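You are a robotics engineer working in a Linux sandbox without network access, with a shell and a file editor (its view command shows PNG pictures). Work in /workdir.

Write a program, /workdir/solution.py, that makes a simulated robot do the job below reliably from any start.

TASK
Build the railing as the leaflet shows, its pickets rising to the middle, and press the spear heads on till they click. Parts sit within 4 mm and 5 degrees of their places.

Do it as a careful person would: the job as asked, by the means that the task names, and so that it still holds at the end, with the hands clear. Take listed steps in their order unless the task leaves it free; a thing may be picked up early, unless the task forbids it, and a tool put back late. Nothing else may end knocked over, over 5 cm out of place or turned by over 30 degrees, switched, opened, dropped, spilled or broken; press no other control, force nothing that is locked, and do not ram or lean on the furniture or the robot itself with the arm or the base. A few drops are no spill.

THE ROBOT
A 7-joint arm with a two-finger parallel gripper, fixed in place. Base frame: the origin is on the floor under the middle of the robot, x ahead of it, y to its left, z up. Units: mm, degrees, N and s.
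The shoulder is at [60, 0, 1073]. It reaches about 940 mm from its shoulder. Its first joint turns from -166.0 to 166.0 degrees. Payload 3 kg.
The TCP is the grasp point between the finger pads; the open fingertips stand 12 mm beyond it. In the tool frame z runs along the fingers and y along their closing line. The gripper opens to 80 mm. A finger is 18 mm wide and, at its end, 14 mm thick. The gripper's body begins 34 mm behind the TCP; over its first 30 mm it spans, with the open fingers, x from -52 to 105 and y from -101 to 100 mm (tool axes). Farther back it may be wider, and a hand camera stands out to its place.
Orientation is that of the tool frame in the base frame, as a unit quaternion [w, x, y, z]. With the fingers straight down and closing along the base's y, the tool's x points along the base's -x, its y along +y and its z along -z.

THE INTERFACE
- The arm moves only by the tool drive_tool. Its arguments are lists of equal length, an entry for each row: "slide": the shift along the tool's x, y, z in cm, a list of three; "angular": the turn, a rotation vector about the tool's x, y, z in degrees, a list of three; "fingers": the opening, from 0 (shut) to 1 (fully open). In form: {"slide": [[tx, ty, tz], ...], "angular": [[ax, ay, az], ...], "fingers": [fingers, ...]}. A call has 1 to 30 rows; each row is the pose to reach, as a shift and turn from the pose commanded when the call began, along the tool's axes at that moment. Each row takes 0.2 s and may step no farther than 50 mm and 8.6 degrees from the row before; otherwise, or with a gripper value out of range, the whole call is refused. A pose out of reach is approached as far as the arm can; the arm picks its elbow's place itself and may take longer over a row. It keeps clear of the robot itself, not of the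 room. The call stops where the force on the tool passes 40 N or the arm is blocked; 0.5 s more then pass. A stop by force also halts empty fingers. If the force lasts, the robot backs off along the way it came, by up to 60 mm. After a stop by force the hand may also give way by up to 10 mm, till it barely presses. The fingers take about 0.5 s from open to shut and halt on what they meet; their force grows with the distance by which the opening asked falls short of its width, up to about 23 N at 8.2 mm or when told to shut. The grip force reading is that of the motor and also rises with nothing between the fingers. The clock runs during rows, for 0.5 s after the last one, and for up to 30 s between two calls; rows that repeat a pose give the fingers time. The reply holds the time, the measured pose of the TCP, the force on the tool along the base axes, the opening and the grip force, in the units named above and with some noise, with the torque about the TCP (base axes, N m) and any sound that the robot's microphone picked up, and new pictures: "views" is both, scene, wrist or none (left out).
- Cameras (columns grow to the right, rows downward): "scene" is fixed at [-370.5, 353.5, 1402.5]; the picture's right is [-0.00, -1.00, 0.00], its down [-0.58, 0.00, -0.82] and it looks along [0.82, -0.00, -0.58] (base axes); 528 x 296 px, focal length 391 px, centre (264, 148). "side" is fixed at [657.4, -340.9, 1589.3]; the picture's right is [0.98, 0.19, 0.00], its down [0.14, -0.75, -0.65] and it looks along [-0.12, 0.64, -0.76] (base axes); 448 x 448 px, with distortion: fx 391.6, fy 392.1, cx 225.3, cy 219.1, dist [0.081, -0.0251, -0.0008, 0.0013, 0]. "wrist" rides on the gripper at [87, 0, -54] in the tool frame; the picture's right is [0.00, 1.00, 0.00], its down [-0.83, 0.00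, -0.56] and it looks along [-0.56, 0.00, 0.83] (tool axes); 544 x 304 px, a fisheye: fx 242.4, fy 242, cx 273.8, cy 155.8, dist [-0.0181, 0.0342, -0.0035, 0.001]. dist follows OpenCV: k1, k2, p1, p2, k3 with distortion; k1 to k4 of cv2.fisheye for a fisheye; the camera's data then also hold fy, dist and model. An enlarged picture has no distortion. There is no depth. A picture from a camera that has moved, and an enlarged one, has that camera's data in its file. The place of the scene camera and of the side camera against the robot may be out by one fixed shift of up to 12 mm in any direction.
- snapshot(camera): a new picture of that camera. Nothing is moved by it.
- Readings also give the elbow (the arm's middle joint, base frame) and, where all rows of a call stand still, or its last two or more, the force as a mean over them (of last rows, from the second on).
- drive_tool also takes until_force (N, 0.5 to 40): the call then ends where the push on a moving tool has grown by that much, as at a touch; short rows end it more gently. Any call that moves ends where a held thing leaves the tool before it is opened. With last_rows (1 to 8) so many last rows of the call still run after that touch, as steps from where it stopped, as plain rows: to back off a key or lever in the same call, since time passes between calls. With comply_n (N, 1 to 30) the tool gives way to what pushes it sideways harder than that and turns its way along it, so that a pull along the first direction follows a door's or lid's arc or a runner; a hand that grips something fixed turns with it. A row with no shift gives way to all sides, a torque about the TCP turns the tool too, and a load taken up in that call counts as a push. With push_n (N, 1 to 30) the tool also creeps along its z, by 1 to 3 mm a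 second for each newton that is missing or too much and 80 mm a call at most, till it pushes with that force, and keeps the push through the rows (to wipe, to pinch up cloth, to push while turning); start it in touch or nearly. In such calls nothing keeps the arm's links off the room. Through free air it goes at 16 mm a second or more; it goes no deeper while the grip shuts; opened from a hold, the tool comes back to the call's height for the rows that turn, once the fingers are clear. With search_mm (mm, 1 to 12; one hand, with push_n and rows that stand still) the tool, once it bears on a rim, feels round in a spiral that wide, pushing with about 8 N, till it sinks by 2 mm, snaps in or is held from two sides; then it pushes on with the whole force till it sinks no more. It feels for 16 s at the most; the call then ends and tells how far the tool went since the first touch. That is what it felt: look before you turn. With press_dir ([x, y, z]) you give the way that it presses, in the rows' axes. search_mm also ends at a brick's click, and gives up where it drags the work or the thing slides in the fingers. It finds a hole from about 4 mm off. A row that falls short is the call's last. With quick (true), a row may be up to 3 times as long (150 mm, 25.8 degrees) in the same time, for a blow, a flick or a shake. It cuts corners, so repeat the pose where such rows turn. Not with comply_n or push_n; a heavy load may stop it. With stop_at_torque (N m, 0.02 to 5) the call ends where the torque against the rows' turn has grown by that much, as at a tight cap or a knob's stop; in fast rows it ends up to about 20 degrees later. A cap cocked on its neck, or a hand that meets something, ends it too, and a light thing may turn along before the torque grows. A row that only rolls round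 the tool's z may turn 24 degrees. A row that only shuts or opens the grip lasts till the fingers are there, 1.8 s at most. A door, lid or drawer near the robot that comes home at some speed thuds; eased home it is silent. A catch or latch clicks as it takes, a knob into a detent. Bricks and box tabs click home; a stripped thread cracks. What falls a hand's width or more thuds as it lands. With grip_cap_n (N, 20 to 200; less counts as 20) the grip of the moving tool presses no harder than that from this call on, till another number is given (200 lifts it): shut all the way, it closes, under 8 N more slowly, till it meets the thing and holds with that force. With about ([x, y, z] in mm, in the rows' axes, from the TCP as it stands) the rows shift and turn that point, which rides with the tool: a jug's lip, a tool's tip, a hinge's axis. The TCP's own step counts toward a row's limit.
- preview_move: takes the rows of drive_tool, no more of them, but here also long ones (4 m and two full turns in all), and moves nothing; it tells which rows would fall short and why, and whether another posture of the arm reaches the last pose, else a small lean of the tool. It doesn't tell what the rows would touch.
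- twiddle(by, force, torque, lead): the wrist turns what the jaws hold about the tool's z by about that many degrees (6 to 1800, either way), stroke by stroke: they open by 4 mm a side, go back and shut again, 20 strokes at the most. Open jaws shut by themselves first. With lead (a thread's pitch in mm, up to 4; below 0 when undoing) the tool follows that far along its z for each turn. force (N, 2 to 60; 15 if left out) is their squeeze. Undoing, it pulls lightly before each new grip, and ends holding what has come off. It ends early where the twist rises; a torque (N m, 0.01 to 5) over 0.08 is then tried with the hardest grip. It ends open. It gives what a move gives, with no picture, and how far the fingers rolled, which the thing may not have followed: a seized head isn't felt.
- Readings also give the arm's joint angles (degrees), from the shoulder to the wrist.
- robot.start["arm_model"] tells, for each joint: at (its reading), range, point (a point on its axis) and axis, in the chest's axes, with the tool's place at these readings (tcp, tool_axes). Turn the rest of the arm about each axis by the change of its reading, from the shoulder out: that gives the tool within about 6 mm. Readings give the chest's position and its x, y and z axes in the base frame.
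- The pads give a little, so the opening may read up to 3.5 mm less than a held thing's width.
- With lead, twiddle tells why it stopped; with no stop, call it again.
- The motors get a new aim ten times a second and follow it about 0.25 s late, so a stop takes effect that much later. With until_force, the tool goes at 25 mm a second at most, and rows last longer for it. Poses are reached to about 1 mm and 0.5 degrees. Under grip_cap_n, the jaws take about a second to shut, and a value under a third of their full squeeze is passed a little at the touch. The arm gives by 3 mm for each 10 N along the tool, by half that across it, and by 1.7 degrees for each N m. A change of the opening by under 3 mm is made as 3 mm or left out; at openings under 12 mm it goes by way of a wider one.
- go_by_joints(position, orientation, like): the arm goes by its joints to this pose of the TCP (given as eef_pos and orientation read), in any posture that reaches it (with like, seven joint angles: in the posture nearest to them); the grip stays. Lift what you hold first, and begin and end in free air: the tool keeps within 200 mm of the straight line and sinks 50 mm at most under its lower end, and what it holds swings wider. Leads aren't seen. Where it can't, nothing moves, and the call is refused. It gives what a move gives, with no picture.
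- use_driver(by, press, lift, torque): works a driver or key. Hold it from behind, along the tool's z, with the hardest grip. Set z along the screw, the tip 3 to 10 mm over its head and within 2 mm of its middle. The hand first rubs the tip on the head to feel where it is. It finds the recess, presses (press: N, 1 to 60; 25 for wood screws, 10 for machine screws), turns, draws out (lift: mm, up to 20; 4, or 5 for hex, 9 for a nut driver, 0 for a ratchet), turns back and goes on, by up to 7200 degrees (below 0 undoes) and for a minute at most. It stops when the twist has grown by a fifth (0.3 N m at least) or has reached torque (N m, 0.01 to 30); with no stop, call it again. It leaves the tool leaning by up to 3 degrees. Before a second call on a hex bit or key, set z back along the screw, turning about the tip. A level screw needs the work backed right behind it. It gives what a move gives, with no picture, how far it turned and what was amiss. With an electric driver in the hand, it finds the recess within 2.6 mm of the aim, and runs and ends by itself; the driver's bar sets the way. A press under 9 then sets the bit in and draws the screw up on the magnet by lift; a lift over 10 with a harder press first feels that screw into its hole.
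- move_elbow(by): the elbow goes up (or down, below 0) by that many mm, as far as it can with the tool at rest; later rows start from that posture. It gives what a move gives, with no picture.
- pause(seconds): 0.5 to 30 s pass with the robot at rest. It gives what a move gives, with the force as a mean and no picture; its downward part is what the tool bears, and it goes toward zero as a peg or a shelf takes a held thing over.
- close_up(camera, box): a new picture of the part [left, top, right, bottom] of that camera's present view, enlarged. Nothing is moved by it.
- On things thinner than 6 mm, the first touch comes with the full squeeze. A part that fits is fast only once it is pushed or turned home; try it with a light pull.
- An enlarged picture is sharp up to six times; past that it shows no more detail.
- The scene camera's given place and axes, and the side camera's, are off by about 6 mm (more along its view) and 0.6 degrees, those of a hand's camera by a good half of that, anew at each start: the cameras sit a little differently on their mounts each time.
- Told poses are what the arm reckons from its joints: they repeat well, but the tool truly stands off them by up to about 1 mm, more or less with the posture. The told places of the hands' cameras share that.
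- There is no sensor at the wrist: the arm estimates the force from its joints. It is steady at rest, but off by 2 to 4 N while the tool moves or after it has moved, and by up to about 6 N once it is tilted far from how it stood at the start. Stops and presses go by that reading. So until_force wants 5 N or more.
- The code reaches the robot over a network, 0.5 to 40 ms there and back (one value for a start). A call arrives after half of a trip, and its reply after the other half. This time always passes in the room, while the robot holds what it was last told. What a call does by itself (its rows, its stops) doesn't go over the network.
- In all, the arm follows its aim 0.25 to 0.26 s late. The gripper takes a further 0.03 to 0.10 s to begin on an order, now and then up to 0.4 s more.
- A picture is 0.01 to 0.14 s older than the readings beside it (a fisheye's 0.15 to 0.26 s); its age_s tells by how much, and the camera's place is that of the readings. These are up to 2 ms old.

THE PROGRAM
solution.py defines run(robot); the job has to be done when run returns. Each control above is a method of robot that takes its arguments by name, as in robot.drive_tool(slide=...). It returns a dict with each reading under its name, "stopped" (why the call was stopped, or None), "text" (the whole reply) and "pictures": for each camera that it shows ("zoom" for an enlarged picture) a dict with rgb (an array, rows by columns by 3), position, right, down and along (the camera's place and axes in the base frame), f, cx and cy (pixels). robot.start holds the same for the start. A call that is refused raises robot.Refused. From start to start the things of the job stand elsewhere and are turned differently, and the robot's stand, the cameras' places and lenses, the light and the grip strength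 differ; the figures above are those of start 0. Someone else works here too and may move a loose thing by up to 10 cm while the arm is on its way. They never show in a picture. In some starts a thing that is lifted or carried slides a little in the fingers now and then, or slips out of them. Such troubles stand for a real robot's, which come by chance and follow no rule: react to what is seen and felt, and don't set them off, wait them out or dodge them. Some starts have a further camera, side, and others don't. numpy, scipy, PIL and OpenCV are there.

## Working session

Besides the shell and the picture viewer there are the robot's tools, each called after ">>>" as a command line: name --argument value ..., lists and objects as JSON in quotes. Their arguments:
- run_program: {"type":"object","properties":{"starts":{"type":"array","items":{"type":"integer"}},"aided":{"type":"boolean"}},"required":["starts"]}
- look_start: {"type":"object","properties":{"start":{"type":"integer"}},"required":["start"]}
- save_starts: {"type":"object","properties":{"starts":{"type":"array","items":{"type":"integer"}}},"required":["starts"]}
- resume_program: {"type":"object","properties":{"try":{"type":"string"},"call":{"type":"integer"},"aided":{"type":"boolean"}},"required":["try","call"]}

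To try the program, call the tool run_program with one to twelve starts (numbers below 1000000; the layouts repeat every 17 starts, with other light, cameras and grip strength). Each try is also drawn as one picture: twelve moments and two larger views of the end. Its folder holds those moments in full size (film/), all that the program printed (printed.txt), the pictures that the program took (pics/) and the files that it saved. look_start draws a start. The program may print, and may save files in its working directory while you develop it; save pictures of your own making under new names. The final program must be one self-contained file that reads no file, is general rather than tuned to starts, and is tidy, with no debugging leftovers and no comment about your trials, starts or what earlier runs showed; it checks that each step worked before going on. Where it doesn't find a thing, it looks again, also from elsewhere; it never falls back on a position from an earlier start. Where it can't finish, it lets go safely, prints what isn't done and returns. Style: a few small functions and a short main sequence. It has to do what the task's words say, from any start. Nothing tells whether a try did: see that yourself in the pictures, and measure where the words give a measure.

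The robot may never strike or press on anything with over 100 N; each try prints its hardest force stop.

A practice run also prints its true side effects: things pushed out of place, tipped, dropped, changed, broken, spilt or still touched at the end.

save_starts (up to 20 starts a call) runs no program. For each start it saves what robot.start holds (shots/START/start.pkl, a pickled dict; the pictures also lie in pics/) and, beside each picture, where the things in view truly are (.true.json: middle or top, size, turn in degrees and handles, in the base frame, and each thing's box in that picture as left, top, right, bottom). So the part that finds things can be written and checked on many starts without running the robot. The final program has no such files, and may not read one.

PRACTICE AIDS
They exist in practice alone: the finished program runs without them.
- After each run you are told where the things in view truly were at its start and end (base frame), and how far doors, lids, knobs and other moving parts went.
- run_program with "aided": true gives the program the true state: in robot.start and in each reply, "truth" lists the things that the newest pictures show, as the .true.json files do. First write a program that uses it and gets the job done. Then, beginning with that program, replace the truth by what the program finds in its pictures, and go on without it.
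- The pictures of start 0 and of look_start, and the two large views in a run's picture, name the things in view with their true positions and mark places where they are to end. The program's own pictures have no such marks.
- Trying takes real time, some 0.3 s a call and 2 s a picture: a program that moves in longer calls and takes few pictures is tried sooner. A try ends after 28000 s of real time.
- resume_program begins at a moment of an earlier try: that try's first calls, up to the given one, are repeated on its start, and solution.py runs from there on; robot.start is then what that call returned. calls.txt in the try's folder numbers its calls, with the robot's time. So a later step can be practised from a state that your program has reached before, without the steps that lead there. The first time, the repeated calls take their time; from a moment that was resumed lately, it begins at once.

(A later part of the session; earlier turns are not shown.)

>>> run_program --starts '[116,117,118,119,120,121,128,130]' --aided true

```text
start 116: the program ran to its end; ended at 1277 s after 767 calls; force stops 0; side effects: none; picture: runs/035_start116/film.png
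truly, at the start (base frame, mm): bottom rail middle [436.0, 618.0, 759.0], turned 41.0 degrees; short picket middle [101.0, 638.0, 830.0], turned -58.0 degrees; medium picket middle [168.0, 531.0, 840.0], turned -58.0 degrees; long picket middle [79.0, 674.0, 850.0], turned -58.0 degrees; medium picket middle [124.0, 603.0, 840.0], turned -58.0 degrees; short picket middle [146.0, 567.0, 830.0], turned -58.0 degrees; cast collar middle [242.0, 740.0, 765.0], turned 111.0 degrees; cast collar middle [5.0, 554.0, 765.0], turned 55.0 degrees; cast collar middle [246.0, 815.0, 765.0], turned -141.0 degrees; channel rail middle [334.0, 413.0, 759.0], turned -37.0 degrees; flat rail middle [300.0, 369.0, 756.0], turned -37.0 degrees; iron ring middle [546.0, 249.0, 774.0], turned -62.0 degrees; iron ring middle [596.0, 275.0, 774.0], turned -62.0 degrees; iron ring middle [586.0, 175.0, 774.0], turned -62.0 degrees; iron ring middle [635.0, 201.0, 774.0], turned -62.0 degrees; spear head middle [544.0, 550.0, 749.0], turned -1.0 degrees
truly, at the end (base frame, mm): bottom rail middle [436.0, 618.0, 759.0], turned 41.0 degrees; short picket middle [340.0, 534.0, 837.0], turned 131.0 degrees; medium picket middle [388.0, 576.0, 847.0], turned -49.0 degrees; long picket middle [437.0, 618.0, 857.0], turned -139.0 degrees; medium picket middle [484.0, 660.0, 847.0], turned -139.0 degrees; short picket middle [533.0, 702.0, 837.0], turned -139.0 degrees; cast collar middle [437.0, 618.0, 803.0], turned 42.0 degrees; cast collar middle [533.0, 702.0, 803.0], turned -139.0 degrees; cast collar middle [340.0, 534.0, 803.0], turned 131.0 degrees; channel rail middle [437.0, 618.0, 833.0], turned 41.0 degrees; flat rail middle [437.0, 618.0, 887.0], turned -139.0 degrees; iron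 ring middle [364.0, 555.0, 859.0], turned -139.0 degrees; iron ring middle [413.0, 597.0, 859.0], turned 41.0 degrees; iron ring middle [461.0, 639.0, 859.0], turned -139.0 degrees; iron ring middle [509.0, 681.0, 859.0], turned 41.0 degrees; spear head middle [533.0, 702.0, 931.0], turned -139.0 degrees

start 117: the program ran to its end; ended at 921 s after 549 calls; force stops 0; side effects: none; picture: runs/035_start117/film.png
truly, at the start (base frame, mm): bottom rail middle [640.0, 0.0, 759.0], turned -90.0 degrees; short picket middle [663.0, 384.0, 830.0], turned -95.0 degrees; medium picket middle [653.0, 259.0, 840.0], turned -95.0 degrees; long picket middle [667.0, 426.0, 850.0], turned -95.0 degrees; medium picket middle [660.0, 342.0, 840.0], turned -95.0 degrees; short picket middle [656.0, 301.0, 830.0], turned -95.0 degrees; cast collar middle [780.0, 15.0, 765.0], turned 172.0 degrees; cast collar middle [487.0, 329.0, 765.0], turned -14.0 degrees; cast collar middle [878.0, 335.0, 765.0], turned -67.0 degrees; channel rail middle [476.0, 55.0, 759.0], turned -91.0 degrees; flat rail middle [420.0, 55.0, 756.0], turned -91.0 degrees; iron ring middle [686.0, -265.0, 774.0], turned -101.0 degrees; iron ring middle [741.0, -276.0, 774.0], turned -101.0 degrees; iron ring middle [670.0, -348.0, 774.0], turned -101.0 degrees; iron ring middle [725.0, -358.0, 774.0], turned -101.0 degrees; spear head middle [558.0, -318.0, 749.0], turned 36.0 degrees
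truly, at the end (base frame, mm): bottom rail middle [640.0, 0.0, 759.0], turned -90.0 degrees; short picket middle [640.0, 128.0, 837.0], turned 0.0 degrees; medium picket middle [640.0, -64.0, 847.0], turned 0.0 degrees; long picket middle [640.0, 0.0, 857.0], turned 1.0 degrees; medium picket middle [640.0, 64.0, 847.0], turned -90.0 degrees; short picket middle [640.0, -128.0, 837.0], turned -90.0 degrees; cast collar middle [640.0, 129.0, 803.0], turned -90.0 degrees; cast collar middle [641.0, -127.0, 803.0], turned -90.0 degrees; cast collar middle [640.0, 0.0, 803.0], turned 91.0 degrees; channel rail middle [640.0, 0.0, 833.0], turned 90.0 degrees; flat rail middle [641.0, 0.0, 887.0], turned -90.0 degrees; iron ring middle [641.0, 96.0, 859.0], turned -90.0 degrees; iron ring middle [639.0, 32.0, 859.0], turned 90.0 degrees; iron ring middle [641.0, -95.0, 859.0], turned -90.0 degrees; iron ring middle [641.0, -31.0, 859.0], turned -90.0 degrees; spear head middle [640.0, -64.0, 951.0], turned 0.0 degrees

start 118: the program ran to its end; ended at 1000 s after 579 calls; force stops 0; side effects: none; picture: runs/035_start118/film.png
truly, at the start (base frame, mm): bottom rail middle [649.0, 69.0, 759.0], turned -104.0 degrees; short picket middle [716.0, 413.0, 830.0], turned -71.0 degrees; medium picket middle [756.0, 294.0, 840.0], turned -71.0 degrees; long picket middle [702.0, 453.0, 850.0], turned -71.0 degrees; medium picket middle [729.0, 373.0, 840.0], turned -71.0 degrees; short picket middle [743.0, 333.0, 830.0], turned -71.0 degrees; cast collar middle [456.0, 299.0, 765.0], turned 133.0 degrees; cast collar middle [583.0, 393.0, 765.0], turned 15.0 degrees; cast collar middle [732.0, 573.0, 765.0], turned -94.0 degrees; channel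 rail middle [496.0, 84.0, 759.0], turned -86.0 degrees; flat rail middle [440.0, 79.0, 756.0], turned -86.0 degrees; iron ring middle [663.0, -251.0, 774.0], turned -95.0 degrees; iron ring middle [719.0, -256.0, 774.0], turned -95.0 degrees; iron ring middle [655.0, -334.0, 774.0], turned -95.0 degrees; iron ring middle [711.0, -340.0, 774.0], turned -95.0 degrees; spear head middle [457.0, -205.0, 749.0], turned -110.0 degrees
truly, at the end (base frame, mm): bottom rail middle [649.0, 69.0, 759.0], turned -104.0 degrees; short picket middle [618.0, -55.0, 837.0], turned -104.0 degrees; medium picket middle [665.0, 131.0, 847.0], turned -14.0 degrees; long picket middle [649.0, 69.0, 857.0], turned -14.0 degrees; medium picket middle [633.0, 7.0, 847.0], turned -104.0 degrees; short picket middle [680.0, 193.0, 837.0], turned -104.0 degrees; cast collar middle [649.0, 69.0, 803.0], turned 76.0 degrees; cast collar middle [680.0, 194.0, 803.0], turned -105.0 degrees; cast collar middle [618.0, -55.0, 803.0], turned -14.0 degrees; channel rail middle [649.0, 69.0, 833.0], turned 76.0 degrees; flat rail middle [650.0, 69.0, 887.0], turned -104.0 degrees; iron ring middle [657.0, 99.0, 859.0], turned 76.0 degrees; iron ring middle [626.0, -24.0, 859.0], turned -104.0 degrees; iron ring middle [673.0, 162.0, 859.0], turned 76.0 degrees; iron ring middle [642.0, 39.0, 859.0], turned 76.0 degrees; spear head middle [633.0, 7.0, 951.0], turned -104.0 degrees

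start 119: the program ran to its end; ended at 862 s after 524 calls; force stops 0; side effects: none; picture: runs/035_start119/film.png
truly, at the start (base frame, mm): bottom rail middle [452.0, 371.0, 759.0], turned -43.0 degrees; short picket middle [247.0, 634.0, 830.0], turned -47.0 degrees; medium picket middle [333.0, 541.0, 840.0], turned -47.0 degrees; long picket middle [219.0, 665.0, 850.0], turned -47.0 degrees; medium picket middle [276.0, 603.0, 840.0], turned -47.0 degrees; short picket middle [304.0, 572.0, 830.0], turned -47.0 degrees; cast collar middle [223.0, 429.0, 765.0], turned -176.0 degrees; cast collar middle [582.0, 475.0, 765.0], turned 114.0 degrees; cast collar middle [137.0, 608.0, 765.0], turned -45.0 degrees; channel rail middle [347.0, 280.0, 759.0], turned -47.0 degrees; flat rail middle [306.0, 242.0, 756.0], turned -47.0 degrees; iron ring middle [639.0, 238.0, 774.0], turned -81.0 degrees; iron ring middle [694.0, 247.0, 774.0], turned -81.0 degrees; iron ring middle [652.0, 155.0, 774.0], turned -81.0 degrees; iron ring middle [707.0, 164.0, 774.0], turned -81.0 degrees; spear head middle [575.0, -51.0, 749.0], turned -25.0 degrees
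truly, at the end (base frame, mm): bottom rail middle [452.0, 371.0, 759.0], turned -43.0 degrees; short picket middle [358.0, 457.0, 837.0], turned -43.0 degrees; medium picket middle [499.0, 327.0, 847.0], turned -43.0 degrees; long picket middle [452.0, 370.0, 857.0], turned -43.0 degrees; medium picket middle [405.0, 414.0, 847.0], turned -43.0 degrees; short picket middle [546.0, 284.0, 837.0], turned -133.0 degrees; cast collar middle [358.0, 458.0, 803.0], turned 137.0 degrees; cast collar middle [452.0, 371.0, 803.0], turned -131.0 degrees; cast collar middle [546.0, 284.0, 803.0], turned -132.0 degrees; channel rail middle [452.0, 371.0, 833.0], turned 137.0 degrees; flat rail middle [453.0, 370.0, 887.0], turned -43.0 degrees; iron ring middle [430.0, 392.0, 859.0], turned -43.0 degrees; iron ring middle [382.0, 435.0, 859.0], turned -43.0 degrees; iron ring middle [477.0, 349.0, 859.0], turned 137.0 degrees; iron ring middle [523.0, 305.0, 859.0], turned -43.0 degrees; spear head middle [358.0, 457.0, 931.0], turned 137.0 degrees

start 120: the program ran to its end; ended at 990 s after 529 calls; force stops 0; side effects: none; picture: runs/035_start120/film.png
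truly, at the start (base frame, mm): bottom rail middle [536.0, 469.0, 759.0], turned -40.0 degrees; short picket middle [284.0, 752.0, 830.0], turned -36.0 degrees; medium picket middle [386.0, 678.0, 840.0], turned -36.0 degrees; long picket middle [250.0, 777.0, 850.0], turned -36.0 degrees; medium picket middle [318.0, 727.0, 840.0], turned -36.0 degrees; short picket middle [352.0, 703.0, 830.0], turned -36.0 degrees; cast collar middle [191.0, 638.0, 765.0], turned -50.0 degrees; cast collar middle [276.0, 532.0, 765.0], turned 115.0 degrees; cast collar middle [631.0, 654.0, 765.0], turned -116.0 degrees; channel rail middle [400.0, 390.0, 759.0], turned -48.0 degrees; flat rail middle [358.0, 352.0, 756.0], turned -48.0 degrees; iron ring middle [744.0, 267.0, 774.0], turned -46.0 degrees; iron ring middle [785.0, 306.0, 774.0], turned -46.0 degrees; iron ring middle [803.0, 207.0, 774.0], turned -46.0 degrees; iron ring middle [843.0, 246.0, 774.0], turned -46.0 degrees; spear head middle [732.0, 204.0, 749.0], turned 145.0 degrees
truly, at the end (base frame, mm): bottom rail middle [536.0, 469.0, 759.0], turned -40.0 degrees; short picket middle [438.0, 552.0, 837.0], turned -40.0 degrees; medium picket middle [584.0, 427.0, 847.0], turned 50.0 degrees; long picket middle [535.0, 469.0, 857.0], turned -130.0 degrees; medium picket middle [487.0, 510.0, 847.0], turned -40.0 degrees; short picket middle [633.0, 386.0, 837.0], turned -130.0 degrees; cast collar middle [634.0, 386.0, 803.0], turned -41.0 degrees; cast collar middle [535.0, 469.0, 803.0], turned -38.0 degrees; cast collar middle [438.0, 552.0, 803.0], turned 140.0 degrees; channel rail middle [535.0, 469.0, 833.0], turned 140.0 degrees; flat rail middle [358.0, 352.0, 756.0], turned -48.0 degrees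; iron ring middle [608.0, 407.0, 859.0], turned -40.0 degrees; iron ring middle [463.0, 531.0, 859.0], turned -40.0 degrees; iron ring middle [561.0, 447.0, 859.0], turned 140.0 degrees; iron ring middle [583.0, 571.0, 746.0], turned -21.0 degrees; spear head middle [732.0, 204.0, 749.0], turned 145.0 degrees
Stopped because no ring is in sight and within reach. Not done: ring, flat rail, spear head, spear head, spear head, spear head, spear head.

start 121: the program ran to its end; ended at 1799 s after 943 calls; force stops 0; side effects: none; picture: runs/035_start121/film.png
truly, at the start (base frame, mm): bottom rail middle [544.0, 551.0, 759.0], turned 45.0 degrees; short picket middle [256.0, 716.0, 830.0], turned -53.0 degrees; medium picket middle [332.0, 616.0, 840.0], turned -53.0 degrees; long picket middle [231.0, 750.0, 850.0], turned -53.0 degrees; medium picket middle [281.0, 683.0, 840.0], turned -53.0 degrees; short picket middle [307.0, 649.0, 830.0], turned -53.0 degrees; cast collar middle [384.0, 745.0, 765.0], turned 14.0 degrees; cast collar middle [174.0, 589.0, 765.0], turned -109.0 degrees; cast collar middle [137.0, 852.0, 765.0], turned 158.0 degrees; channel rail middle [401.0, 404.0, 759.0], turned -41.0 degrees; flat rail middle [364.0, 362.0, 756.0], turned -41.0 degrees; iron ring middle [720.0, 289.0, 774.0], turned -48.0 degrees; iron ring middle [761.0, 326.0, 774.0], turned -48.0 degrees; iron ring middle [775.0, 226.0, 774.0], turned -48.0 degrees; iron ring middle [817.0, 263.0, 774.0], turned -48.0 degrees; spear head middle [618.0, 168.0, 749.0], turned 136.0 degrees
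truly, at the end (base frame, mm): bottom rail middle [544.0, 551.0, 759.0], turned 45.0 degrees; short picket middle [453.0, 460.0, 837.0], turned -135.0 degrees; medium picket middle [589.0, 595.0, 847.0], turned -135.0 degrees; long picket middle [544.0, 551.0, 857.0], turned 135.0 degrees; medium picket middle [499.0, 505.0, 847.0], turned -135.0 degrees; short picket middle [634.0, 641.0, 837.0], turned -135.0 degrees; cast collar middle [453.0, 460.0, 803.0], turned 134.0 degrees; cast collar middle [635.0, 641.0, 803.0], turned -45.0 degrees; cast collar middle [544.0, 551.0, 803.0], turned -135.0 degrees; channel rail middle [544.0, 551.0, 833.0], turned 45.0 degrees; flat rail middle [544.0, 550.0, 887.0], turned 45.0 degrees; iron ring middle [476.0, 484.0, 859.0], turned -134.0 degrees; iron ring middle [611.0, 618.0, 859.0], turned 45.0 degrees; iron ring middle [522.0, 528.0, 859.0], turned -135.0 degrees; iron ring middle [567.0, 573.0, 859.0], turned -135.0 degrees; spear head middle [634.0, 641.0, 931.0], turned -45.0 degrees

start 128: the program ran to its end; ended at 923 s after 534 calls; force stops 0; side effects: none; picture: runs/035_start128/film.png
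truly, at the start (base frame, mm): bottom rail middle [582.0, 165.0, 759.0], turned -88.0 degrees; short picket middle [615.0, 604.0, 830.0], turned -111.0 degrees; medium picket middle [570.0, 486.0, 840.0], turned -111.0 degrees; long picket middle [629.0, 643.0, 850.0], turned -111.0 degrees; medium picket middle [600.0, 565.0, 840.0], turned -111.0 degrees; short picket middle [585.0, 526.0, 830.0], turned -111.0 degrees; cast collar middle [387.0, 520.0, 765.0], turned -6.0 degrees; cast collar middle [375.0, 423.0, 765.0], turned 40.0 degrees; cast collar middle [732.0, 250.0, 765.0], turned -148.0 degrees; channel rail middle [461.0, 208.0, 759.0], turned -93.0 degrees; flat rail middle [405.0, 211.0, 756.0], turned -93.0 degrees; iron ring middle [597.0, -61.0, 774.0], turned -87.0 degrees; iron ring middle [653.0, -58.0, 774.0], turned -87.0 degrees; iron ring middle [602.0, -145.0, 774.0], turned -87.0 degrees; iron ring middle [658.0, -142.0, 774.0], turned -87.0 degrees; spear head middle [715.0, 0.0, 749.0], turned 111.0 degrees
truly, at the end (base frame, mm): bottom rail middle [582.0, 165.0, 759.0], turned -88.0 degrees; short picket middle [588.0, 37.0, 837.0], turned -89.0 degrees; medium picket middle [579.0, 229.0, 847.0], turned -178.0 degrees; long picket middle [582.0, 165.0, 857.0], turned -88.0 degrees; medium picket middle [585.0, 101.0, 847.0], turned -88.0 degrees; short picket middle [577.0, 292.0, 837.0], turned -177.0 degrees; cast collar middle [577.0, 292.0, 803.0], turned -87.0 degrees; cast collar middle [583.0, 165.0, 803.0], turned -87.0 degrees; cast collar middle [588.0, 36.0, 803.0], turned -89.0 degrees; channel rail middle [583.0, 165.0, 833.0], turned -88.0 degrees; flat rail middle [583.0, 164.0, 887.0], turned -88.0 degrees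; iron ring middle [584.0, 132.0, 859.0], turned -88.0 degrees; iron ring middle [587.0, 68.0, 859.0], turned 93.0 degrees; iron ring middle [579.0, 261.0, 859.0], turned 92.0 degrees; iron ring middle [582.0, 197.0, 859.0], turned 93.0 degrees; spear head middle [585.0, 101.0, 951.0], turned 2.0 degrees

start 130: the program ran to its end; ended at 918 s after 564 calls; force stops 0; side effects: none; picture: runs/035_start130/film.png
truly, at the start (base frame, mm): bottom rail middle [558.0, 582.0, 759.0], turned -137.0 degrees; short picket middle [315.0, 710.0, 830.0], turned -58.0 degrees; medium picket middle [383.0, 603.0, 840.0], turned -58.0 degrees; long picket middle [293.0, 745.0, 850.0], turned -58.0 degrees; medium picket middle [338.0, 674.0, 840.0], turned -58.0 degrees; short picket middle [360.0, 639.0, 830.0], turned -58.0 degrees; cast collar middle [188.0, 626.0, 765.0], turned -72.0 degrees; cast collar middle [277.0, 546.0, 765.0], turned 16.0 degrees; cast collar middle [433.0, 744.0, 765.0], turned 77.0 degrees; channel rail middle [467.0, 374.0, 759.0], turned -47.0 degrees; flat rail middle [426.0, 336.0, 756.0], turned -47.0 degrees; iron ring middle [757.0, 307.0, 774.0], turned -45.0 degrees; iron ring middle [796.0, 346.0, 774.0], turned -45.0 degrees; iron ring middle [816.0, 247.0, 774.0], turned -45.0 degrees; iron ring middle [856.0, 287.0, 774.0], turned -45.0 degrees; spear head middle [623.0, 98.0, 749.0], turned 137.0 degrees
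truly, at the end (base frame, mm): bottom rail middle [558.0, 582.0, 759.0], turned -137.0 degrees; short picket middle [465.0, 494.0, 837.0], turned -136.0 degrees; medium picket middle [605.0, 625.0, 847.0], turned -137.0 degrees; long picket middle [558.0, 582.0, 857.0], turned -47.0 degrees; medium picket middle [512.0, 538.0, 847.0], turned -137.0 degrees; short picket middle [651.0, 669.0, 837.0], turned -47.0 degrees; cast collar middle [652.0, 669.0, 803.0], turned -46.0 degrees; cast collar middle [558.0, 582.0, 803.0], turned -47.0 degrees; cast collar middle [465.0, 495.0, 803.0], turned 135.0 degrees; channel rail middle [558.0, 582.0, 833.0], turned -137.0 degrees; flat rail middle [558.0, 581.0, 887.0], turned -137.0 degrees; iron ring middle [627.0, 647.0, 859.0], turned 44.0 degrees; iron ring middle [535.0, 561.0, 859.0], turned 44.0 degrees; iron ring middle [581.0, 603.0, 859.0], turned -137.0 degrees; iron ring middle [489.0, 518.0, 859.0], turned -138.0 degrees; spear head middle [651.0, 669.0, 931.0], turned -136.0 degrees
```

```bash
cd /workdir; for s in 116 117 118 119 120 121 128 130; do echo == $s; grep -h -E "TROUBLE|lower ring|groove|sits ring|PUT BACK|TURN" runs/035_start$s/log.txt | cut -c1-170; done
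```

```text
== 116
TROUBLE a medium picket slipped out of the fingers
  lower ring low 29.66 rise 95.8
  groove 0.7 ring -0.21 tilt -0.0 TRUE [1.3 1.3 1.8] tilt 90
  sits ring 0.81 [ 0.22  2.72  1.79 -1.07  0.1   0.12] share 0.98 across 1.19 TRUE [ 1.5 -0.9  1.7] tilt 90
  lower ring low 16.37 rise 115.8
  groove 0.2 ring -0.74 tilt 0.0 TRUE [-0.4 -1.1  1.7] tilt 90
  sits ring 0.78 [ 1.82  2.58  1.55 -1.79  0.4   0.01] share 0.97 across 1.75 TRUE [ 2.1 -0.6  1.5] tilt 90
  lower ring low 23.69 rise 115.8
  groove -0.1 ring 0.04 tilt 0.0 TRUE [1.6 1.8 1.9] tilt 89
  sits ring 0.83 [ 1.39  2.57  2.23 -1.11  0.06 -0.02] share 0.98 across 1.11 TRUE [2.2 0.4 1.4] tilt 90
  lower ring low 10.32 rise 95.8
  groove -0.1 ring -0.52 tilt 0.0 TRUE [-0.6 -0.5  1.6] tilt 90
  sits ring 0.82 [ 0.23  3.05  2.29 -1.07 -0.09 -0.1 ] share 0.98 across 0.98 TRUE [ 2.3 -0.5  1.9] tilt 90
  sits ring 0.69 [ 0.95  1.8   0.47 -2.16 -0.85  0.13] share 0.93 across 1.68 TRUE [0.9 0.2 0.8] tilt 90
  sits ring 0.72 [-0.25  1.66  0.95 -2.44  0.46 -0.3 ] share 0.93 across 0.82 TRUE [1.1 0.5 0.7] tilt 90
  sits ring 0.62 [ 0.93  2.05  0.06 -0.27 -0.57  0.22] share 0.94 across 2.07 TRUE [0.7 0.7 1.1] tilt 90
  sits ring 0.75 [ 0.58  1.58  0.74 -2.61 -0.06 -0.1 ] share 0.91 across 1.01 TRUE [0.7 1.5 0.6] tilt 90
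TROUBLE a spear head is not where it was
TROUBLE a spear head does not go into its place
PUT BACK
  sits ring 0.57 [ 0.33  1.19  0.13 -0.91 -1.28  0.01] share 0.88 across 0.96 TRUE [-0.3  2.4  0.5] tilt 90
  sits ring 0.54 [-0.44  1.25  0.41 -1.76  0.61  0.06] share 0.87 across 0.84 TRUE [0.2 1.1 0.6] tilt 90
  sits ring 0.54 [-0.1   1.31 -0.05 -0.39 -1.52  0.04] share 0.93 across 1.04 TRUE [-0.6  2.5  0.6] tilt 90
  sits ring 0.58 [ 0.07  0.5   0.76 -1.79 -1.15 -0.03] share 0.79 across 0.19 TRUE [-0.1  1.5 -0.2] tilt 90
== 117
  lower ring low 10.69 rise 95.8
  groove -0.4 ring 0.0 tilt -0.0 TRUE [-0.5 -2.4  0.9] tilt 90
  sits ring 0.41 [ 0.7   0.28 -0.43 -0.46 -0.2  -0.02] share 0.68 across 0.81 TRUE [-0.1 -4.1 -1.1] tilt 90
  lower ring low 10.67 rise 95.8
  groove 0.2 ring 0.27 tilt -0.0 TRUE [-0.5 -2.   1.4] tilt 90
  sits ring 0.45 [-0.05 -0.31  0.38  0.08  0.5  -0.04] share 0.7 across 0.48 TRUE [ 0.3 -4.  -1.9] tilt 90
  lower ring low 19.81 rise 115.8
  groove -0.3 ring -0.54 tilt 0.0 TRUE [-0.1  0.4  1.4] tilt 90
  sits ring 0.61 [ 1.04  1.06  0.76 -1.59 -0.48  0.01] share 0.94 across 1.11 TRUE [-0.4 -1.  -0.5] tilt 90
  lower ring low 25.38 rise 115.8
  groove 0.0 ring 0.35 tilt 0.0 TRUE [-0.2 -2.4  2.1] tilt 91
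  sits ring 0.42 [-0.03 -0.26  0.14  0.88  0.5  -0.02] share 0.83 across 0.29 TRUE [ 0.7 -1.7 -1.8] tilt 90
  sits ring 0.62 [ 0.21  0.31 -0.23  2.65  0.65 -0.01] share 0.94 across 0.07 TRUE [-1.2 -3.7 -1. ] tilt 90
  sits ring 0.41 [ 0.52 -0.15 -0.04  1.43 -0.61 -0.03] share 0.88 across 0.54 TRUE [ 0.6 -4.4 -1.6] tilt 90
  sits ring 0.6 [ 0.2   0.69 -1.46  1.62 -1.29 -0.08] share 0.89 across 0.96 TRUE [-0.4 -2.7 -0.7] tilt 90
  sits ring 0.63 [ 0.16  0.29 -0.35  2.98  0.07 -0.01] share 0.95 across 0.18 TRUE [-1.8 -2.7 -1.1] tilt 90
  sits ring 0.51 [-0.56 -0.83 -0.9  -0.56 -0.12  0.03] share 0.78 across 1.34 TRUE [-1.6 -3.  -2.4] tilt 90
  sits ring 0.47 [-0.71 -0.66  0.15  0.65  1.58 -0.  ] share 0.79 across 0.97 TRUE [-0.4 -2.2 -2.4] tilt 90
  sits ring 0.52 [ 0.19 -0.07 -0.86  1.06  0.81 -0.01] share 0.89 across 0.87 TRUE [ 0.5 -1.2 -1.8] tilt 90
  sits ring 0.55 [-0.38 -0.48 -0.69  0.18  0.18 -0.  ] share 0.8 across 0.9 TRUE [-1.3 -2.8 -2.1] tilt 90
== 118
  lower ring low 11.52 rise 95.8
  groove -0.3 ring 0.54 tilt -0.01 TRUE [-0.4 -1.   2.2] tilt 91
  sits ring 0.76 [-0.72  3.44 -2.86  1.64  0.51  0.04] share 0.87 across 0.84 TRUE [-2.7  0.6  1.8] tilt 90
  lower ring low 24.74 rise 115.8
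  groove 0.1 ring 0.24 tilt 0.0 TRUE [ 0.2 -0.3  0.9] tilt 90
  sits ring 0.77 [-1.79  2.6   1.94 -1.11  0.54  0.09] share 0.96 across 1.77 TRUE [2.3 1.  0.8] tilt 90
  lower ring low 0.0 rise 0.0
  lower ring low 25.78 rise 115.8
  groove 0.3 ring -1.16 tilt 0.0 TRUE [0.1 1.9 0.7] tilt 90
  sits ring 0.74 [-0.48  3.02  2.45 -0.92 -0.03  0.02] share 0.96 across 0.84 TRUE [2.3 1.  1.2] tilt 90
  lower ring low 0.0 rise 0.0
  lower ring low 11.57 rise 95.8
  groove 0.3 ring 0.79 tilt -0.01 TRUE [-0.9 -0.7  0.7] tilt 90
  sits ring 0.78 [-0.24  2.95  2.32 -1.13  0.07  0.09] share 0.96 across 0.86 TRUE [1.6 0.5 1.2] tilt 90
  sits ring 0.58 [ 0.19  0.88 -0.23  1.3   2.21 -0.  ] share 0.89 across 0.52 TRUE [-0.6 -0.1 -0.6] tilt 90
  sits ring 0.63 [ 0.24  1.63 -0.43  1.29 -1.8   0.1 ] share 0.91 across 1.08 TRUE [-0.5  0.9  0.2] tilt 90
  sits ring 0.74 [ 0.43  2.28 -1.44  2.44 -0.25  0.  ] share 0.95 across 0.78 TRUE [-1.3  1.5  0.9] tilt 90
  sits ring 0.74 [-1.06  1.6  -1.24  1.85 -1.23 -0.28] share 0.89 across 1.57 TRUE [-0.2  1.9  0.2] tilt 90
  sits ring 0.62 [ 0.39  0.28 -0.09  0.69  2.3  -0.04] share 0.84 across 0.3 TRUE [-0.5 -0.1 -1.2] tilt 90
  sits ring 0.58 [-0.79  0.2  -0.9   0.69 -0.46 -0.02] share 0.8 across 1.18 TRUE [-1.3 -0.1 -1.3] tilt 90
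  sits ring 0.63 [ 0.56  1.36 -0.27  2.23 -0.98  0.08] share 0.85 across 0.9 TRUE [-0.3  1.2 -0.1] tilt 90
  sits ring 0.62 [-0.78  1.32 -0.63  2.1  -1.29 -0.01] share 0.78 across 1.23 TRUE [-0.6  1.  -0.1] tilt 90
== 119
  lower ring low 11.01 rise 95.8
  groove -0.3 ring 0.32 tilt 0.0 TRUE [ 2.9 -0.6  0.7] tilt 90
  sits ring 0.79 [-1.29  3.03  2.69 -0.92 -0.05 -0.22] share 0.96 across 1.11 TRUE [3.  2.3 1.5] tilt 90
  lower ring low 23.62 rise 115.8
  groove -0.7 ring 0.2 tilt 0.0 TRUE [-0.3  0.9  1.4] tilt 90
  sits ring 0.75 [-1.67  3.24  3.26 -0.96 -0.04 -0.3 ] share 0.95 across 1.3 TRUE [2.6 1.6 1.7] tilt 90
  lower ring low 11.17 rise 95.8
  groove -1.0 ring -0.23 tilt 0.0 TRUE [ 2.2 -0.1  1.4] tilt 89
  sits ring 0.78 [-1.05  3.37  3.17 -0.82 -0.36 -0.28] share 0.96 across 0.85 TRUE [2.8 2.6 1.8] tilt 90
  lower ring low 23.56 rise 115.8
  groove -0.3 ring 0.78 tilt -0.0 TRUE [ 1.8 -1.1  2. ] tilt 90
  sits ring 0.78 [-0.23  3.45  3.23 -0.94 -0.14 -0.12] share 0.96 across 0.66 TRUE [3.4 2.1 1.8] tilt 90
  sits ring 0.64 [-0.65  1.08  0.41 -0.86 -1.2   0.04] share 0.94 across 0.25 TRUE [ 1.2  0.  -0.5] tilt 90
  sits ring 0.66 [-0.59  0.91  0.17 -1.19 -0.08  0.06] share 0.92 across 0.68 TRUE [ 1.2  0.7 -0.6] tilt 90
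  sits ring 0.65 [-0.82  0.38  0.38 -1.27 -0.35 -0.15] share 0.92 across 0.72 TRUE [ 0.4  0.1 -1.1] tilt 90
  sits ring 0.66 [-0.    1.09  0.53 -1.04 -0.32  0.05] share 0.9 across 0.43 TRUE [ 1.9  0.2 -0.5] tilt 90
  sits ring 0.52 [-0.14 -0.23 -0.38  0.02 -0.23 -0.02] share 0.89 across 0.45 TRUE [ 1.2  0.5 -2. ] tilt 90
  sits ring 0.55 [-0.61 -0.37 -0.83 -0.58  1.16 -0.  ] share 0.89 across 1.01 TRUE [ 1.2 -0.5 -2. ] tilt 90
  sits ring 0.53 [-0.16 -0.3  -0.15  0.67  0.12  0.01] share 0.88 across 0.37 TRUE [ 0.4 -0.2 -1.9] tilt 90
  sits ring 0.56 [-0.77 -0.81  0.18  0.15 -0.02  0.03] share 0.88 across 1.13 TRUE [ 1.   0.  -2.5] tilt 90
== 120
TROUBLE a collar slipped out of the fingers
  lower ring low 12.13 rise 95.8
  groove -0.7 ring 0.28 tilt 0.0 TRUE [ 1.2 -1.   2. ] tilt 90
  sits ring 0.78 [ 1.44  3.03 -3.24  1.48  0.63  0.25] share 0.94 across 2.06 TRUE [-1.7 -3.1  2. ] tilt 90
  lower ring low 25.51 rise 115.8
  groove -0.6 ring 0.01 tilt -0.0 TRUE [-1.   1.1  1.8] tilt 90
  sits ring 0.81 [ 0.76  3.46 -3.12  1.68  0.64  0.14] share 0.95 across 1.55 TRUE [-1.8 -3.   2.3] tilt 90
  lower ring low 12.24 rise 95.8
  groove -0.3 ring -0.44 tilt 0.01 TRUE [ 1.4 -0.6  2.3] tilt 90
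  sits ring 0.8 [-1.34  2.96 -2.77  1.78  0.69 -0.  ] share 0.9 across 0.93 TRUE [-1.4 -2.   1.8] tilt 90
  lower ring low 27.5 rise 115.8
  groove -0.4 ring 0.34 tilt -0.0 TRUE [ 1.7 -0.7  2.5] tilt 87
  sits ring 0.03 [-1.27 -0.37  0.11  0.17  0.43 -0.04] share 0.06 across 1.32 TRUE [-49.2  41.7  -1.5] tilt 90
  sits ring 0.08 [ 0.44 -0.67 -0.6   0.44  0.09 -0.02] share 0.03 across 0.99 TRUE [ 47.1 -41.8  -1.8] tilt 90
  sits ring 0.01 [-1.46 -0.63  0.91 -1.    0.83 -0.03] share 0.01 across 1.82 TRUE [ 49.  -41.8  -1.8] tilt 90
TROUBLE a ring does not sit in its place
  sits ring 0.12 [-1.81 -2.1   0.4   2.43  0.88  0.06] share 0.14 across 2.68 TRUE [-48.9  41.6  -3.3] tilt 90
TROUBLE no ring is in sight and within reach
  sits ring 0.11 [-1.49 -2.74  0.41  2.54  1.52  0.12] share 0.13 across 3.0 TRUE [-49.1  41.8  -3.9] tilt 90
TROUBLE no ring is in sight and within reach
  sits ring 0.17 [ 1.28 -2.45  0.17  1.94  0.51  0.06] share 0.1 across 2.34 TRUE [ 46.6 -40.6  -3.6] tilt 90
TROUBLE no ring is in sight and within reach
== 121
TROUBLE a collar is held so that it cannot be put in its place
PUT BACK
TROUBLE a collar slipped out of the fingers
TROUBLE a collar slipped out of the fingers
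TROUBLE a collar slipped out of the fingers
TROUBLE a ring slipped out of the fingers
  sits ring 0.14 [-0.35 -0.69  1.16 -3.64 -0.96 -0.01] share 0.07 across 1.39 
  sits ring 0.22 [-1.43 -4.16  0.39 -0.68  0.48 -0.08] share 0.08 across 4.07 
  sits ring 0.2 [-1.93  0.77  1.34 -3.43 -1.52 -0.03] share 0.06 across 2.43 
  sits ring 0.32 [-2.8   0.14  0.22 -0.87  0.6  -0.02] share 0.06 across 2.62 
TROUBLE a ring slipped out of the fingers
  sits ring 0.15 [-0.63 -1.7   0.89 -3.05 -0.31 -0.08] share 0.07 across 1.99 
  sits ring 0.2 [-1.56 -3.15  0.05 -0.43  1.35 -0.12] share 0.08 across 3.4 
  sits ring 0.22 [-2.48 -0.98  0.86 -3.18 -0.53  0.01] share 0.08 across 2.8 
  sits ring 0.3 [-1.3   0.87  0.63 -2.25  0.42 -0.01] share 0.05 across 1.36 
TROUBLE a ring slipped out of the fingers
  sits ring 0.14 [ 0.9  -0.79  0.48 -5.8  -0.24  0.01] share 0.04 across 1.24 
  sits ring 0.22 [-0.93  2.63 -1.45  0.41  3.46  0.01] share 0.1 across 2.85 
  sits ring 0.21 [-2.24 -0.16 -1.58 -0.32  3.34  0.06] share 0.06 across 2.74 
  sits ring 0.26 [-2.65 -1.31 -0.63  1.37  2.48 -0.06] share 0.03 across 3.02 
  lower ring low 31.5 rise 95.8
  groove 0.3 ring -0.09 tilt 0.01 TRUE [-0.4  0.6  1.4] tilt 90
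  sits ring 0.63 [-0.72  2.55 -0.77  0.47  0.69  0.15] share 0.9 across 1.32 TRUE [-1.4 -0.1  1.1] tilt 90
  lower ring low 17.35 rise 115.8
  groove -0.1 ring -0.33 tilt -0.0 TRUE [-1.1 -0.8  0.8] tilt 90
  sits ring 0.78 [-0.3   2.25  2.16 -1.19 -0.43 -0.17] share 0.97 across 0.5 TRUE [-0.  -1.6  0.8] tilt 90
  lower ring low 0.94 rise 0.0
  lower ring low 23.21 rise 115.8
  groove 0.2 ring -0.26 tilt 0.0 TRUE [-0.4  0.3  0.2] tilt 90
  sits ring 0.78 [ 1.28  2.4   2.41 -1.33 -0.1  -0.08] share 0.98 across 1.12 TRUE [ 0.7 -1.1  0.9] tilt 90
  lower ring low 1.62 rise 0.0
  lower ring low 11.49 rise 95.8
  groove 0.2 ring -0.24 tilt -0.0 TRUE [-1.8 -1.5  1. ] tilt 90
  sits ring 0.72 [ 1.65  2.26  1.9  -1.61 -0.31 -0.16] share 0.98 across 1.57 TRUE [ 0.2 -1.3  0.7] tilt 90
  sits ring 0.62 [ 0.23  1.41  0.98 -1.59 -1.17 -0.18] share 0.92 across 0.83 TRUE [-0.9 -0.3 -0.2] tilt 90
  sits ring 0.63 [ 1.67  1.76  1.28 -1.56  0.59  0.02] share 0.93 across 1.62 TRUE [-0.4 -0.9  0.2] tilt 90
  sits ring 0.67 [ 0.7   1.17  0.88 -2.05 -1.01  0.14] share 0.91 across 0.93 TRUE [-1.  -0.1 -0.4] tilt 90
  sits ring 0.6 [ 0.22  1.65  0.03 -0.47 -1.31 -0.1 ] share 0.93 across 1.41 TRUE [-1.3  0.5 -0. ] tilt 90
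TROUBLE a spear head is not where it was
  sits ring 0.45 [ 0.43  0.68  0.28 -0.38 -1.18  0.01] share 0.9 across 0.76 TRUE [-1.4  0.1 -0.8] tilt 90
  sits ring 0.5 [ 0.9   1.44 -0.06 -0.61 -0.65  0.  ] share 0.9 across 1.53 TRUE [-0.9 -0.7 -0. ] tilt 90
  sits ring 0.5 [ 0.68  0.84  0.69 -0.75 -1.41 -0.  ] share 0.89 across 1.04 TRUE [-1.2 -0.2 -0.6] tilt 90
  sits ring 0.52 [ 0.36 -0.19  0.9  -1.23 -0.11  0.01] share 0.75 across 0.97 TRUE [ 0.3 -0.2 -1.8] tilt 90
== 128
  lower ring low 11.43 rise 95.8
  groove 0.2 ring -0.09 tilt -0.01 TRUE [-1.7 -0.7  1.3] tilt 90
  sits ring 0.72 [ 1.52  2.3   2.24 -1.31  0.48  0.38] share 0.94 across 1.7 TRUE [0.3 0.2 0.6] tilt 90
  lower ring low 23.46 rise 115.8
  groove 0.0 ring 0.82 tilt -0.01 TRUE [-0.8 -1.5  0.8] tilt 91
  sits ring 0.7 [-0.24  2.55  2.67 -1.21  0.04  0.3 ] share 0.94 across 0.29 TRUE [ 0.3 -0.2  0.8] tilt 90
  lower ring low 27.76 rise 115.8
  groove 0.5 ring -0.82 tilt 0.0 TRUE [-1.9  1.3  1.5] tilt 91
  sits ring 0.73 [ 0.2   3.14  2.08 -1.01 -0.67  0.28] share 0.95 across 1.18 TRUE [ 0.4 -0.1  1.4] tilt 90
  lower ring low 10.11 rise 95.8
  groove 0.7 ring -1.43 tilt 0.01 TRUE [-0.6 -1.2 -0.1] tilt 90
  sits ring 0.82 [-1.31  3.29  2.65 -1.12  0.25  0.33] share 0.97 across 1.42 TRUE [ 0.8 -0.3  1.7] tilt 90
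  sits ring 0.66 [ 0.71  1.48  1.24 -0.66 -0.33  0.03] share 0.82 across 1.84 TRUE [-0.7 -0.6 -0.4] tilt 90
  sits ring 0.62 [-0.04  2.05  0.59 -1.02 -1.63 -0.08] share 0.95 across 1.26 TRUE [-0.8 -0.2  0.2] tilt 90
  sits ring 0.63 [-0.61  1.26  1.28 -0.94 -0.63 -0.02] share 0.9 across 0.57 TRUE [-0.8 -0.8 -0.6] tilt 90
  sits ring 0.57 [-0.75  1.11 -0.1  -1.28 -0.25 -0.09] share 0.95 across 0.96 TRUE [-1.7  0.1 -0.7] tilt 90
  sits ring 0.54 [ 0.19 -0.03  0.79  0.29 -0.31  0.02] share 0.81 across 0.81 TRUE [-0.9 -0.1 -1.8] tilt 90
  sits ring 0.54 [-0.17 -0.11  0.32 -0.08 -0.14  0.03] share 0.9 across 0.35 TRUE [-0.7  0.7 -1.8] tilt 90
  sits ring 0.54 [ 0.57  0.15  1.06 -0.29  0.43  0.02] share 0.73 across 1.21 TRUE [-0.9  0.4 -1.6] tilt 90
  sits ring 0.57 [-0.5  -0.22  0.26 -0.77  0.05  0.02] share 0.89 across 0.57 TRUE [-1.   0.4 -1.9] tilt 90
== 130
  lower ring low 35.39 rise 95.8
  groove 1.4 ring -1.01 tilt 0.0 TRUE [-0.7  0.2  1.9] tilt 90
  sits ring 0.49 [ 0.38  1.41  0.24 -0.07  0.22 -0.05] share 0.92 across 1.26 TRUE [ 0.8 -1.   0. ] tilt 90
  lower ring low 39.54 rise 115.8
  groove 1.2 ring -1.76 tilt 0.01 TRUE [-2.1 -0.9  0.9] tilt 91
  sits ring 0.89 [-1.48  3.04  1.18 -0.83  0.05  0.07] share 0.96 across 1.82 TRUE [ 0.4 -2.3  1.6] tilt 90
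  lower ring low 25.48 rise 115.8
  groove 1.2 ring -0.63 tilt 0.0 TRUE [0.5 0.9 1.4] tilt 90
  sits ring 0.87 [ 0.95  3.28  1.36 -0.75  0.74  0.41] share 0.98 across 1.79 TRUE [ 1.7 -1.8  1.9] tilt 90
  lower ring low 10.16 rise 95.8
  groove 0.9 ring -0.68 tilt -0.0 TRUE [-2.3 -1.6  0.7] tilt 89
  sits ring 0.53 [-0.13 -0.15 -0.12 -0.3   0.07 -0.01] share 0.87 across 0.12 TRUE [-1.9 -2.4 -1.7] tilt 90
  sits ring 0.7 [-0.85  1.81 -0.45 -1.08 -0.87 -0.18] share 0.97 across 1.79 TRUE [-0.4 -1.4  0.2] tilt 90
  sits ring 0.47 [ 0.02  0.2   0.55 -0.02 -0.94  0.07] share 0.76 across 0.32 TRUE [ 1.6 -0.7 -1.4] tilt 90
  sits ring 0.48 [ 0.48 -0.37  0.15 -0.27  0.55  0.03] share 0.85 across 0.62 TRUE [-1.3 -2.6 -2. ] tilt 90
  sits ring 0.74 [ 0.25  2.37  0.22 -1.49  0.64  0.22] share 0.96 across 1.72 TRUE [ 0.2 -1.9  0.8] tilt 90
  sits ring 0.65 [ 0.27 -0.2   0.66 -0.32 -0.45  0.  ] share 0.78 across 0.73 TRUE [ 0.3 -0.6 -1.9] tilt 90
  sits ring 0.63 [-0.27 -0.48  0.59 -0.08  0.34 -0.03] share 0.82 across 0.78 TRUE [ 0.4 -1.  -2.2] tilt 90
  sits ring 0.47 [-0.64 -0.13  0.14 -0.32 -0.28 -0.04] share 0.75 across 0.65 TRUE [-1.9 -3.6 -1.8] tilt 90
  sits ring 0.71 [ 0.22  1.24 -0.49 -1.3  -0.16  0.01] share 0.95 across 1.28 TRUE [-1.1 -1.7 -0.4] tilt 90
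```

```bash
cd /workdir; grep -n "lower ring low 27.5" runs/035_start120/log.txt; awk '/lower ring low 12.24/{f=1} f' runs/035_start120/log.txt | sed -n 15,75p | cut -c1-250
```

```text
513:  lower ring low 27.5 rise 115.8
   pic 78 f 1160.3
  base 0.9 [-0.41 -0.45 -0.01  0.   -0.    0.03]
  sits ring 0.8 [-1.34  2.96 -2.77  1.78  0.69 -0.  ] share 0.9 across 0.93 TRUE [-1.4 -2.   1.8] tilt 90
transfer ring grip 0 0.46 1.54 tops 65 160.8 goal [ 32.    0.  118.2]
   mv 397 677.8 [ 418.   452.1 1060.8] err [ 0.23 -0.1   0.06  0.09  0.07 -0.04] F [-1.7, -0.8, 0.0] gap 80.0 0.1 q [ 52  -4   0 133   8  26 -15] 
   mv 398 679.6 [654.8 431.2 994. ] err [ 0.33 -0.26 -0.1  -0.21  0.01  0.02] F [-1.0, -1.5, -0.4] gap 80.0 0.0 q [ 37  30   0  93  -7  42 -59] 
   mv 399 681.6 [835.5 250.1 864.3] err [ 0.34  0.51  0.49 -0.18 -0.04  0.11] F [-0.8, -2.1, -0.1] gap 80.0 0.1 q [  21   63    0   53  -22   58 -102] 
   pic 79 f 1178.8
  locate ring 0.76 [-0.29  0.03  1.18  0.   -0.33  0.  ] TRUE [ 0.3 -0.1 -1.2] tilt 90
   mv 402 684.2 [837.3 252.7 864.9] err [-0.25 -0.53 -0.41  0.1   0.03 -0.28] F [-1.8, -2.7, 0.4] gap 22.8 0.2 q [  21   64    0   51  -22   59 -102]  mean force: [-1.78, -2.51, 0.46]
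   mv 403 687.4 [837.6 253.  799.8] err [-0.28 -0.95 -0.38  0.1   0.03 -0.28] F [-0.3, -3.1, 0.7] gap 22.8 0.1 q [  22   71    0   47  -22   56 -101] 
   mv 404 688.7 [837.7 253.1 800.1] err [-0.17 -1.09 -0.66 -0.    0.07 -0.3 ] F [-0.5, -2.9, 0.9] gap 11.5 32.4 q [  22   71    0   47  -22   56 -101]  mean force: [-0.59, -2.86, 0.8]
   mv 405 689.8 [837.6 253.3 819.6] err [-0.55 -1.16 -0.27  0.1   0.03 -0.28] F [-1.1, -2.0, 0.1] gap 11.5 32.8 q [  21   69    0   49  -22   57 -102] 
   mv 406 691.1 [837.  252.5 864.2] err [-0.55 -0.17  0.22  0.1   0.03 -0.28] F [-2.6, -3.2, 0.5] gap 11.5 32.8 q [  21   64    0   51  -22   59 -102] 
   mv 407 694.2 [ 510.2  490.2 1047.2] err [ 0.79 -0.56 -0.22  0.06 -0.25 -0.01] F [-1.7, -1.1, 1.2] gap 11.5 33.2 q [ 47  22   2  93  -6  66 -88] 
   pic 80 f 438.0
  held ring 0.74 [-1.87 -0.18  2.01  0.03 -0.   -0.04] TRUE [ 1.3 -0.2  1.6] tilt 87
  base 0.97 [ 0.28  0.15 -0.    0.    0.   -0.01]
   mv 410 697.6 [ 506.9  491.5 1011.8] err [-0.97  0.84 -0.03  0.4   0.1   0.19] F [-2.9, -2.3, -0.9] gap 11.5 33.0 q [ 47  23   2  96  -7  61 -87] 
   pic 81 f 459.0
  held ring 0.71 [-0.27 -0.1   0.29  0.03 -0.   -0.04] TRUE [ 1.8 -0.6  1.9] tilt 87
  base 0.98 [-0.13 -0.01 -0.04  0.    0.   -0.06]
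  lower ring low 27.5 rise 115.8
   mv 413 700.0 [ 508.4  492.1 1005.5] err [ 0.15 -0.87 -0.    0.06 -0.14 -0.33] F [0.5, -2.0, -0.5] gap 11.5 32.6 q [ 47  24   2  96  -7  61 -88] 
   mv 414 702.2 [508.4 491.9 991.7] err [ 0.29 -0.72 -0.19  0.06 -0.14 -0.33] F [-0.8, -2.5, 0.6] gap 11.5 33.0 q [ 47  24   3  97  -7  59 -87] 
   mv 415 705.9 [508.4 491.9 911.7] err [ 0.32 -0.72 -0.49  0.06 -0.14 -0.33] F [-1.3, -1.2, 0.5] gap 11.5 32.7 q [ 46  30   3 100  -8  50 -86] 
   pic 82 f 895.3
  groove -0.4 ring 0.34 tilt -0.0 TRUE [ 1.7 -0.7  2.5] tilt 87
   mv 418 708.6 [508.4 491.8 911.4] err [ 0.    0.    0.    0.21 -0.12 -0.09] F [-1.4, -1.3, 0.8] gap 23.5 0.0 q [ 46  30   3 100  -8  50 -86]  mean force: [-1.39, -1.21, 0.73] heard: thud
   mv 419 710.6 [ 507.9  491.3 1044.1] err [ 0.19  0.57  0.38 -0.08 -0.1   0.28] F [-0.7, -1.8, 0.0] gap 23.5 0.0 q [ 47  22   2  93  -6  65 -88] 
   mv 420 712.1 [ 507.9  491.3 1044.2] err [ 0.2   0.57  0.28 -0.08 -0.1   0.28] F [-0.8, -1.8, 0.1] gap 80.0 0.1 q [ 47  22   2  93  -6  65 -88]  mean force: [-0.77, -1.81, 0.16]
   mv 421 714.8 [466.3 411.6 999.5] err [ 0.4  -0.07 -0.02 -0.2  -0.16 -0.23] F [-0.3, -1.6, 0.1] gap 80.0 0.0 q [ 46   3   0 135  19  19 -31] 
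   pic 83 f 1160.3
  base 0.92 [-0.26 -0.25  0.03  0.   -0.    0.  ]
  sits ring 0.03 [-1.27 -0.37  0.11  0.17  0.43 -0.04] share 0.06 across 1.32 TRUE [-49.2  41.7  -1.5] tilt 90
   mv 424 719.9 [421.1 489.4 999.5] err [ 0.02  0.42  0.26 -0.14  0.18 -0.09] F [-0.4, -3.5, 0.5] gap 80.0 0.1 q [ 63  10  -6 121 -32  39  80] 
   pic 84 f 1165.5
  base 0.97 [-0.33 -0.19  0.02 -0.   -0.    0.04]
  sits ring 0.08 [ 0.44 -0.67 -0.6   0.44  0.09 -0.02] share 0.03 across 0.99 TRUE [ 47.1 -41.8  -1.8] tilt 90
   mv 427 728.4 [ 548.1  521.7 1018.1] err [-0.31 -0.08  0.13  0.09  0.02 -0.04] F [0.2, -0.4, 0.7] gap 80.0 0.0 q [  38   42   13   63   -7   85 -170] 
   pic 85 f 1169.5
  base 0.95 [ 0.18  0.07  0.01  0.   -0.    0.03]
  sits ring 0.01 [-1.46 -0.63  0.91 -1.    0.83 -0.03] share 0.01 across 1.82 TRUE [ 49.  -41.8  -1.8] tilt 90
TROUBLE a ring does not sit in its place
   mv 430 731.0 [ 548.   521.7 1018. ] err [-0.14 -0.13  0.36 -0.   -0.02  0.11] F [0.1, -0.4, 0.7] gap 80.0 0.1 q [  38   42   13   63   -7   85 -170] 
   mv 431 736.1 [ 469.8   92.4 1222.4] err [ 0.51  0.17  0.59 -0.13  0.1   0.05] F [-0.3, -1.0, -1.3] gap 80.0 0.0 q [ 12 -25   0 122   0  83   0] 
   pic 86 f 405.5
   mv 434 738.8 [ 421.1  214.8 1223.3] err [-0.51  0.56  0.24 -0.03  0.11 -0.06] F [-0.3, 0.4, -0.3] gap 80.0 0.1 q [ 30 -25   1 122   0  83   0] 
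   pic 87 f 405.5
   mv 437 741.6 [ 336.7  315.7 1224.3] err [-0.21  0.42 -0.28  0.05 -0.1   0.12] F [-0.5, -2.3, -0.1] gap 80.0 0.1 q [ 47 -25   1 122   0  83   0] 
   pic 88 f 405.5
   mv 440 744.4 [ 226.   385.3 1223.8] err [-0.05 -0.12 -0.03 -0.1  -0.06 -0.05] F [0.0, -1.7, -0.4] gap 80.0 0.1 q [ 69 -25  -2 122  -1  83   0] 
   pic 89 f 405.5
   mv 443 747.8 [  99.3  416.9 1224.1] err [ 0.45 -0.81 -0.2   0.01  0.16 -0.1 ] F [-1.7, -1.0, -1.6] gap 80.0 0.0 q [ 82 -25   2 122   1  84  -1] 
   pic 90 f 405.5
   mv 446 754.1 [ 207.7  621.4 1223.6] err [-0.26  0.85 -0.01 -0.03  0.07 -0.16] F [-0.2, -0.1, -0.8] gap 80.0 0.1 q [  88   -5  -11  116   -2   31 -179] 
   pic 91 f 405.5
   mv 449 757.7 [ 400.6  541.  1223.6] err [-0.48 -0.99 -0.15  0.2  -0.07 -0.2 ] F [-1.7, -0.6, -0.6] gap 80.0 0.0 q [  65   -5   -7  116   -1   31 -180] 
   pic 92 f 405.5
   mv 452 760.4 [ 551.5  409.5 1223.7] err [-0.15 -0.86 -0.37  0.11 -0.21  0.01] F [0.2, -1.2, -0.6] gap 80.0 0.0 q [  46   -5   -6  116   -1   31 -179] 
   pic 93 f 405.5
```

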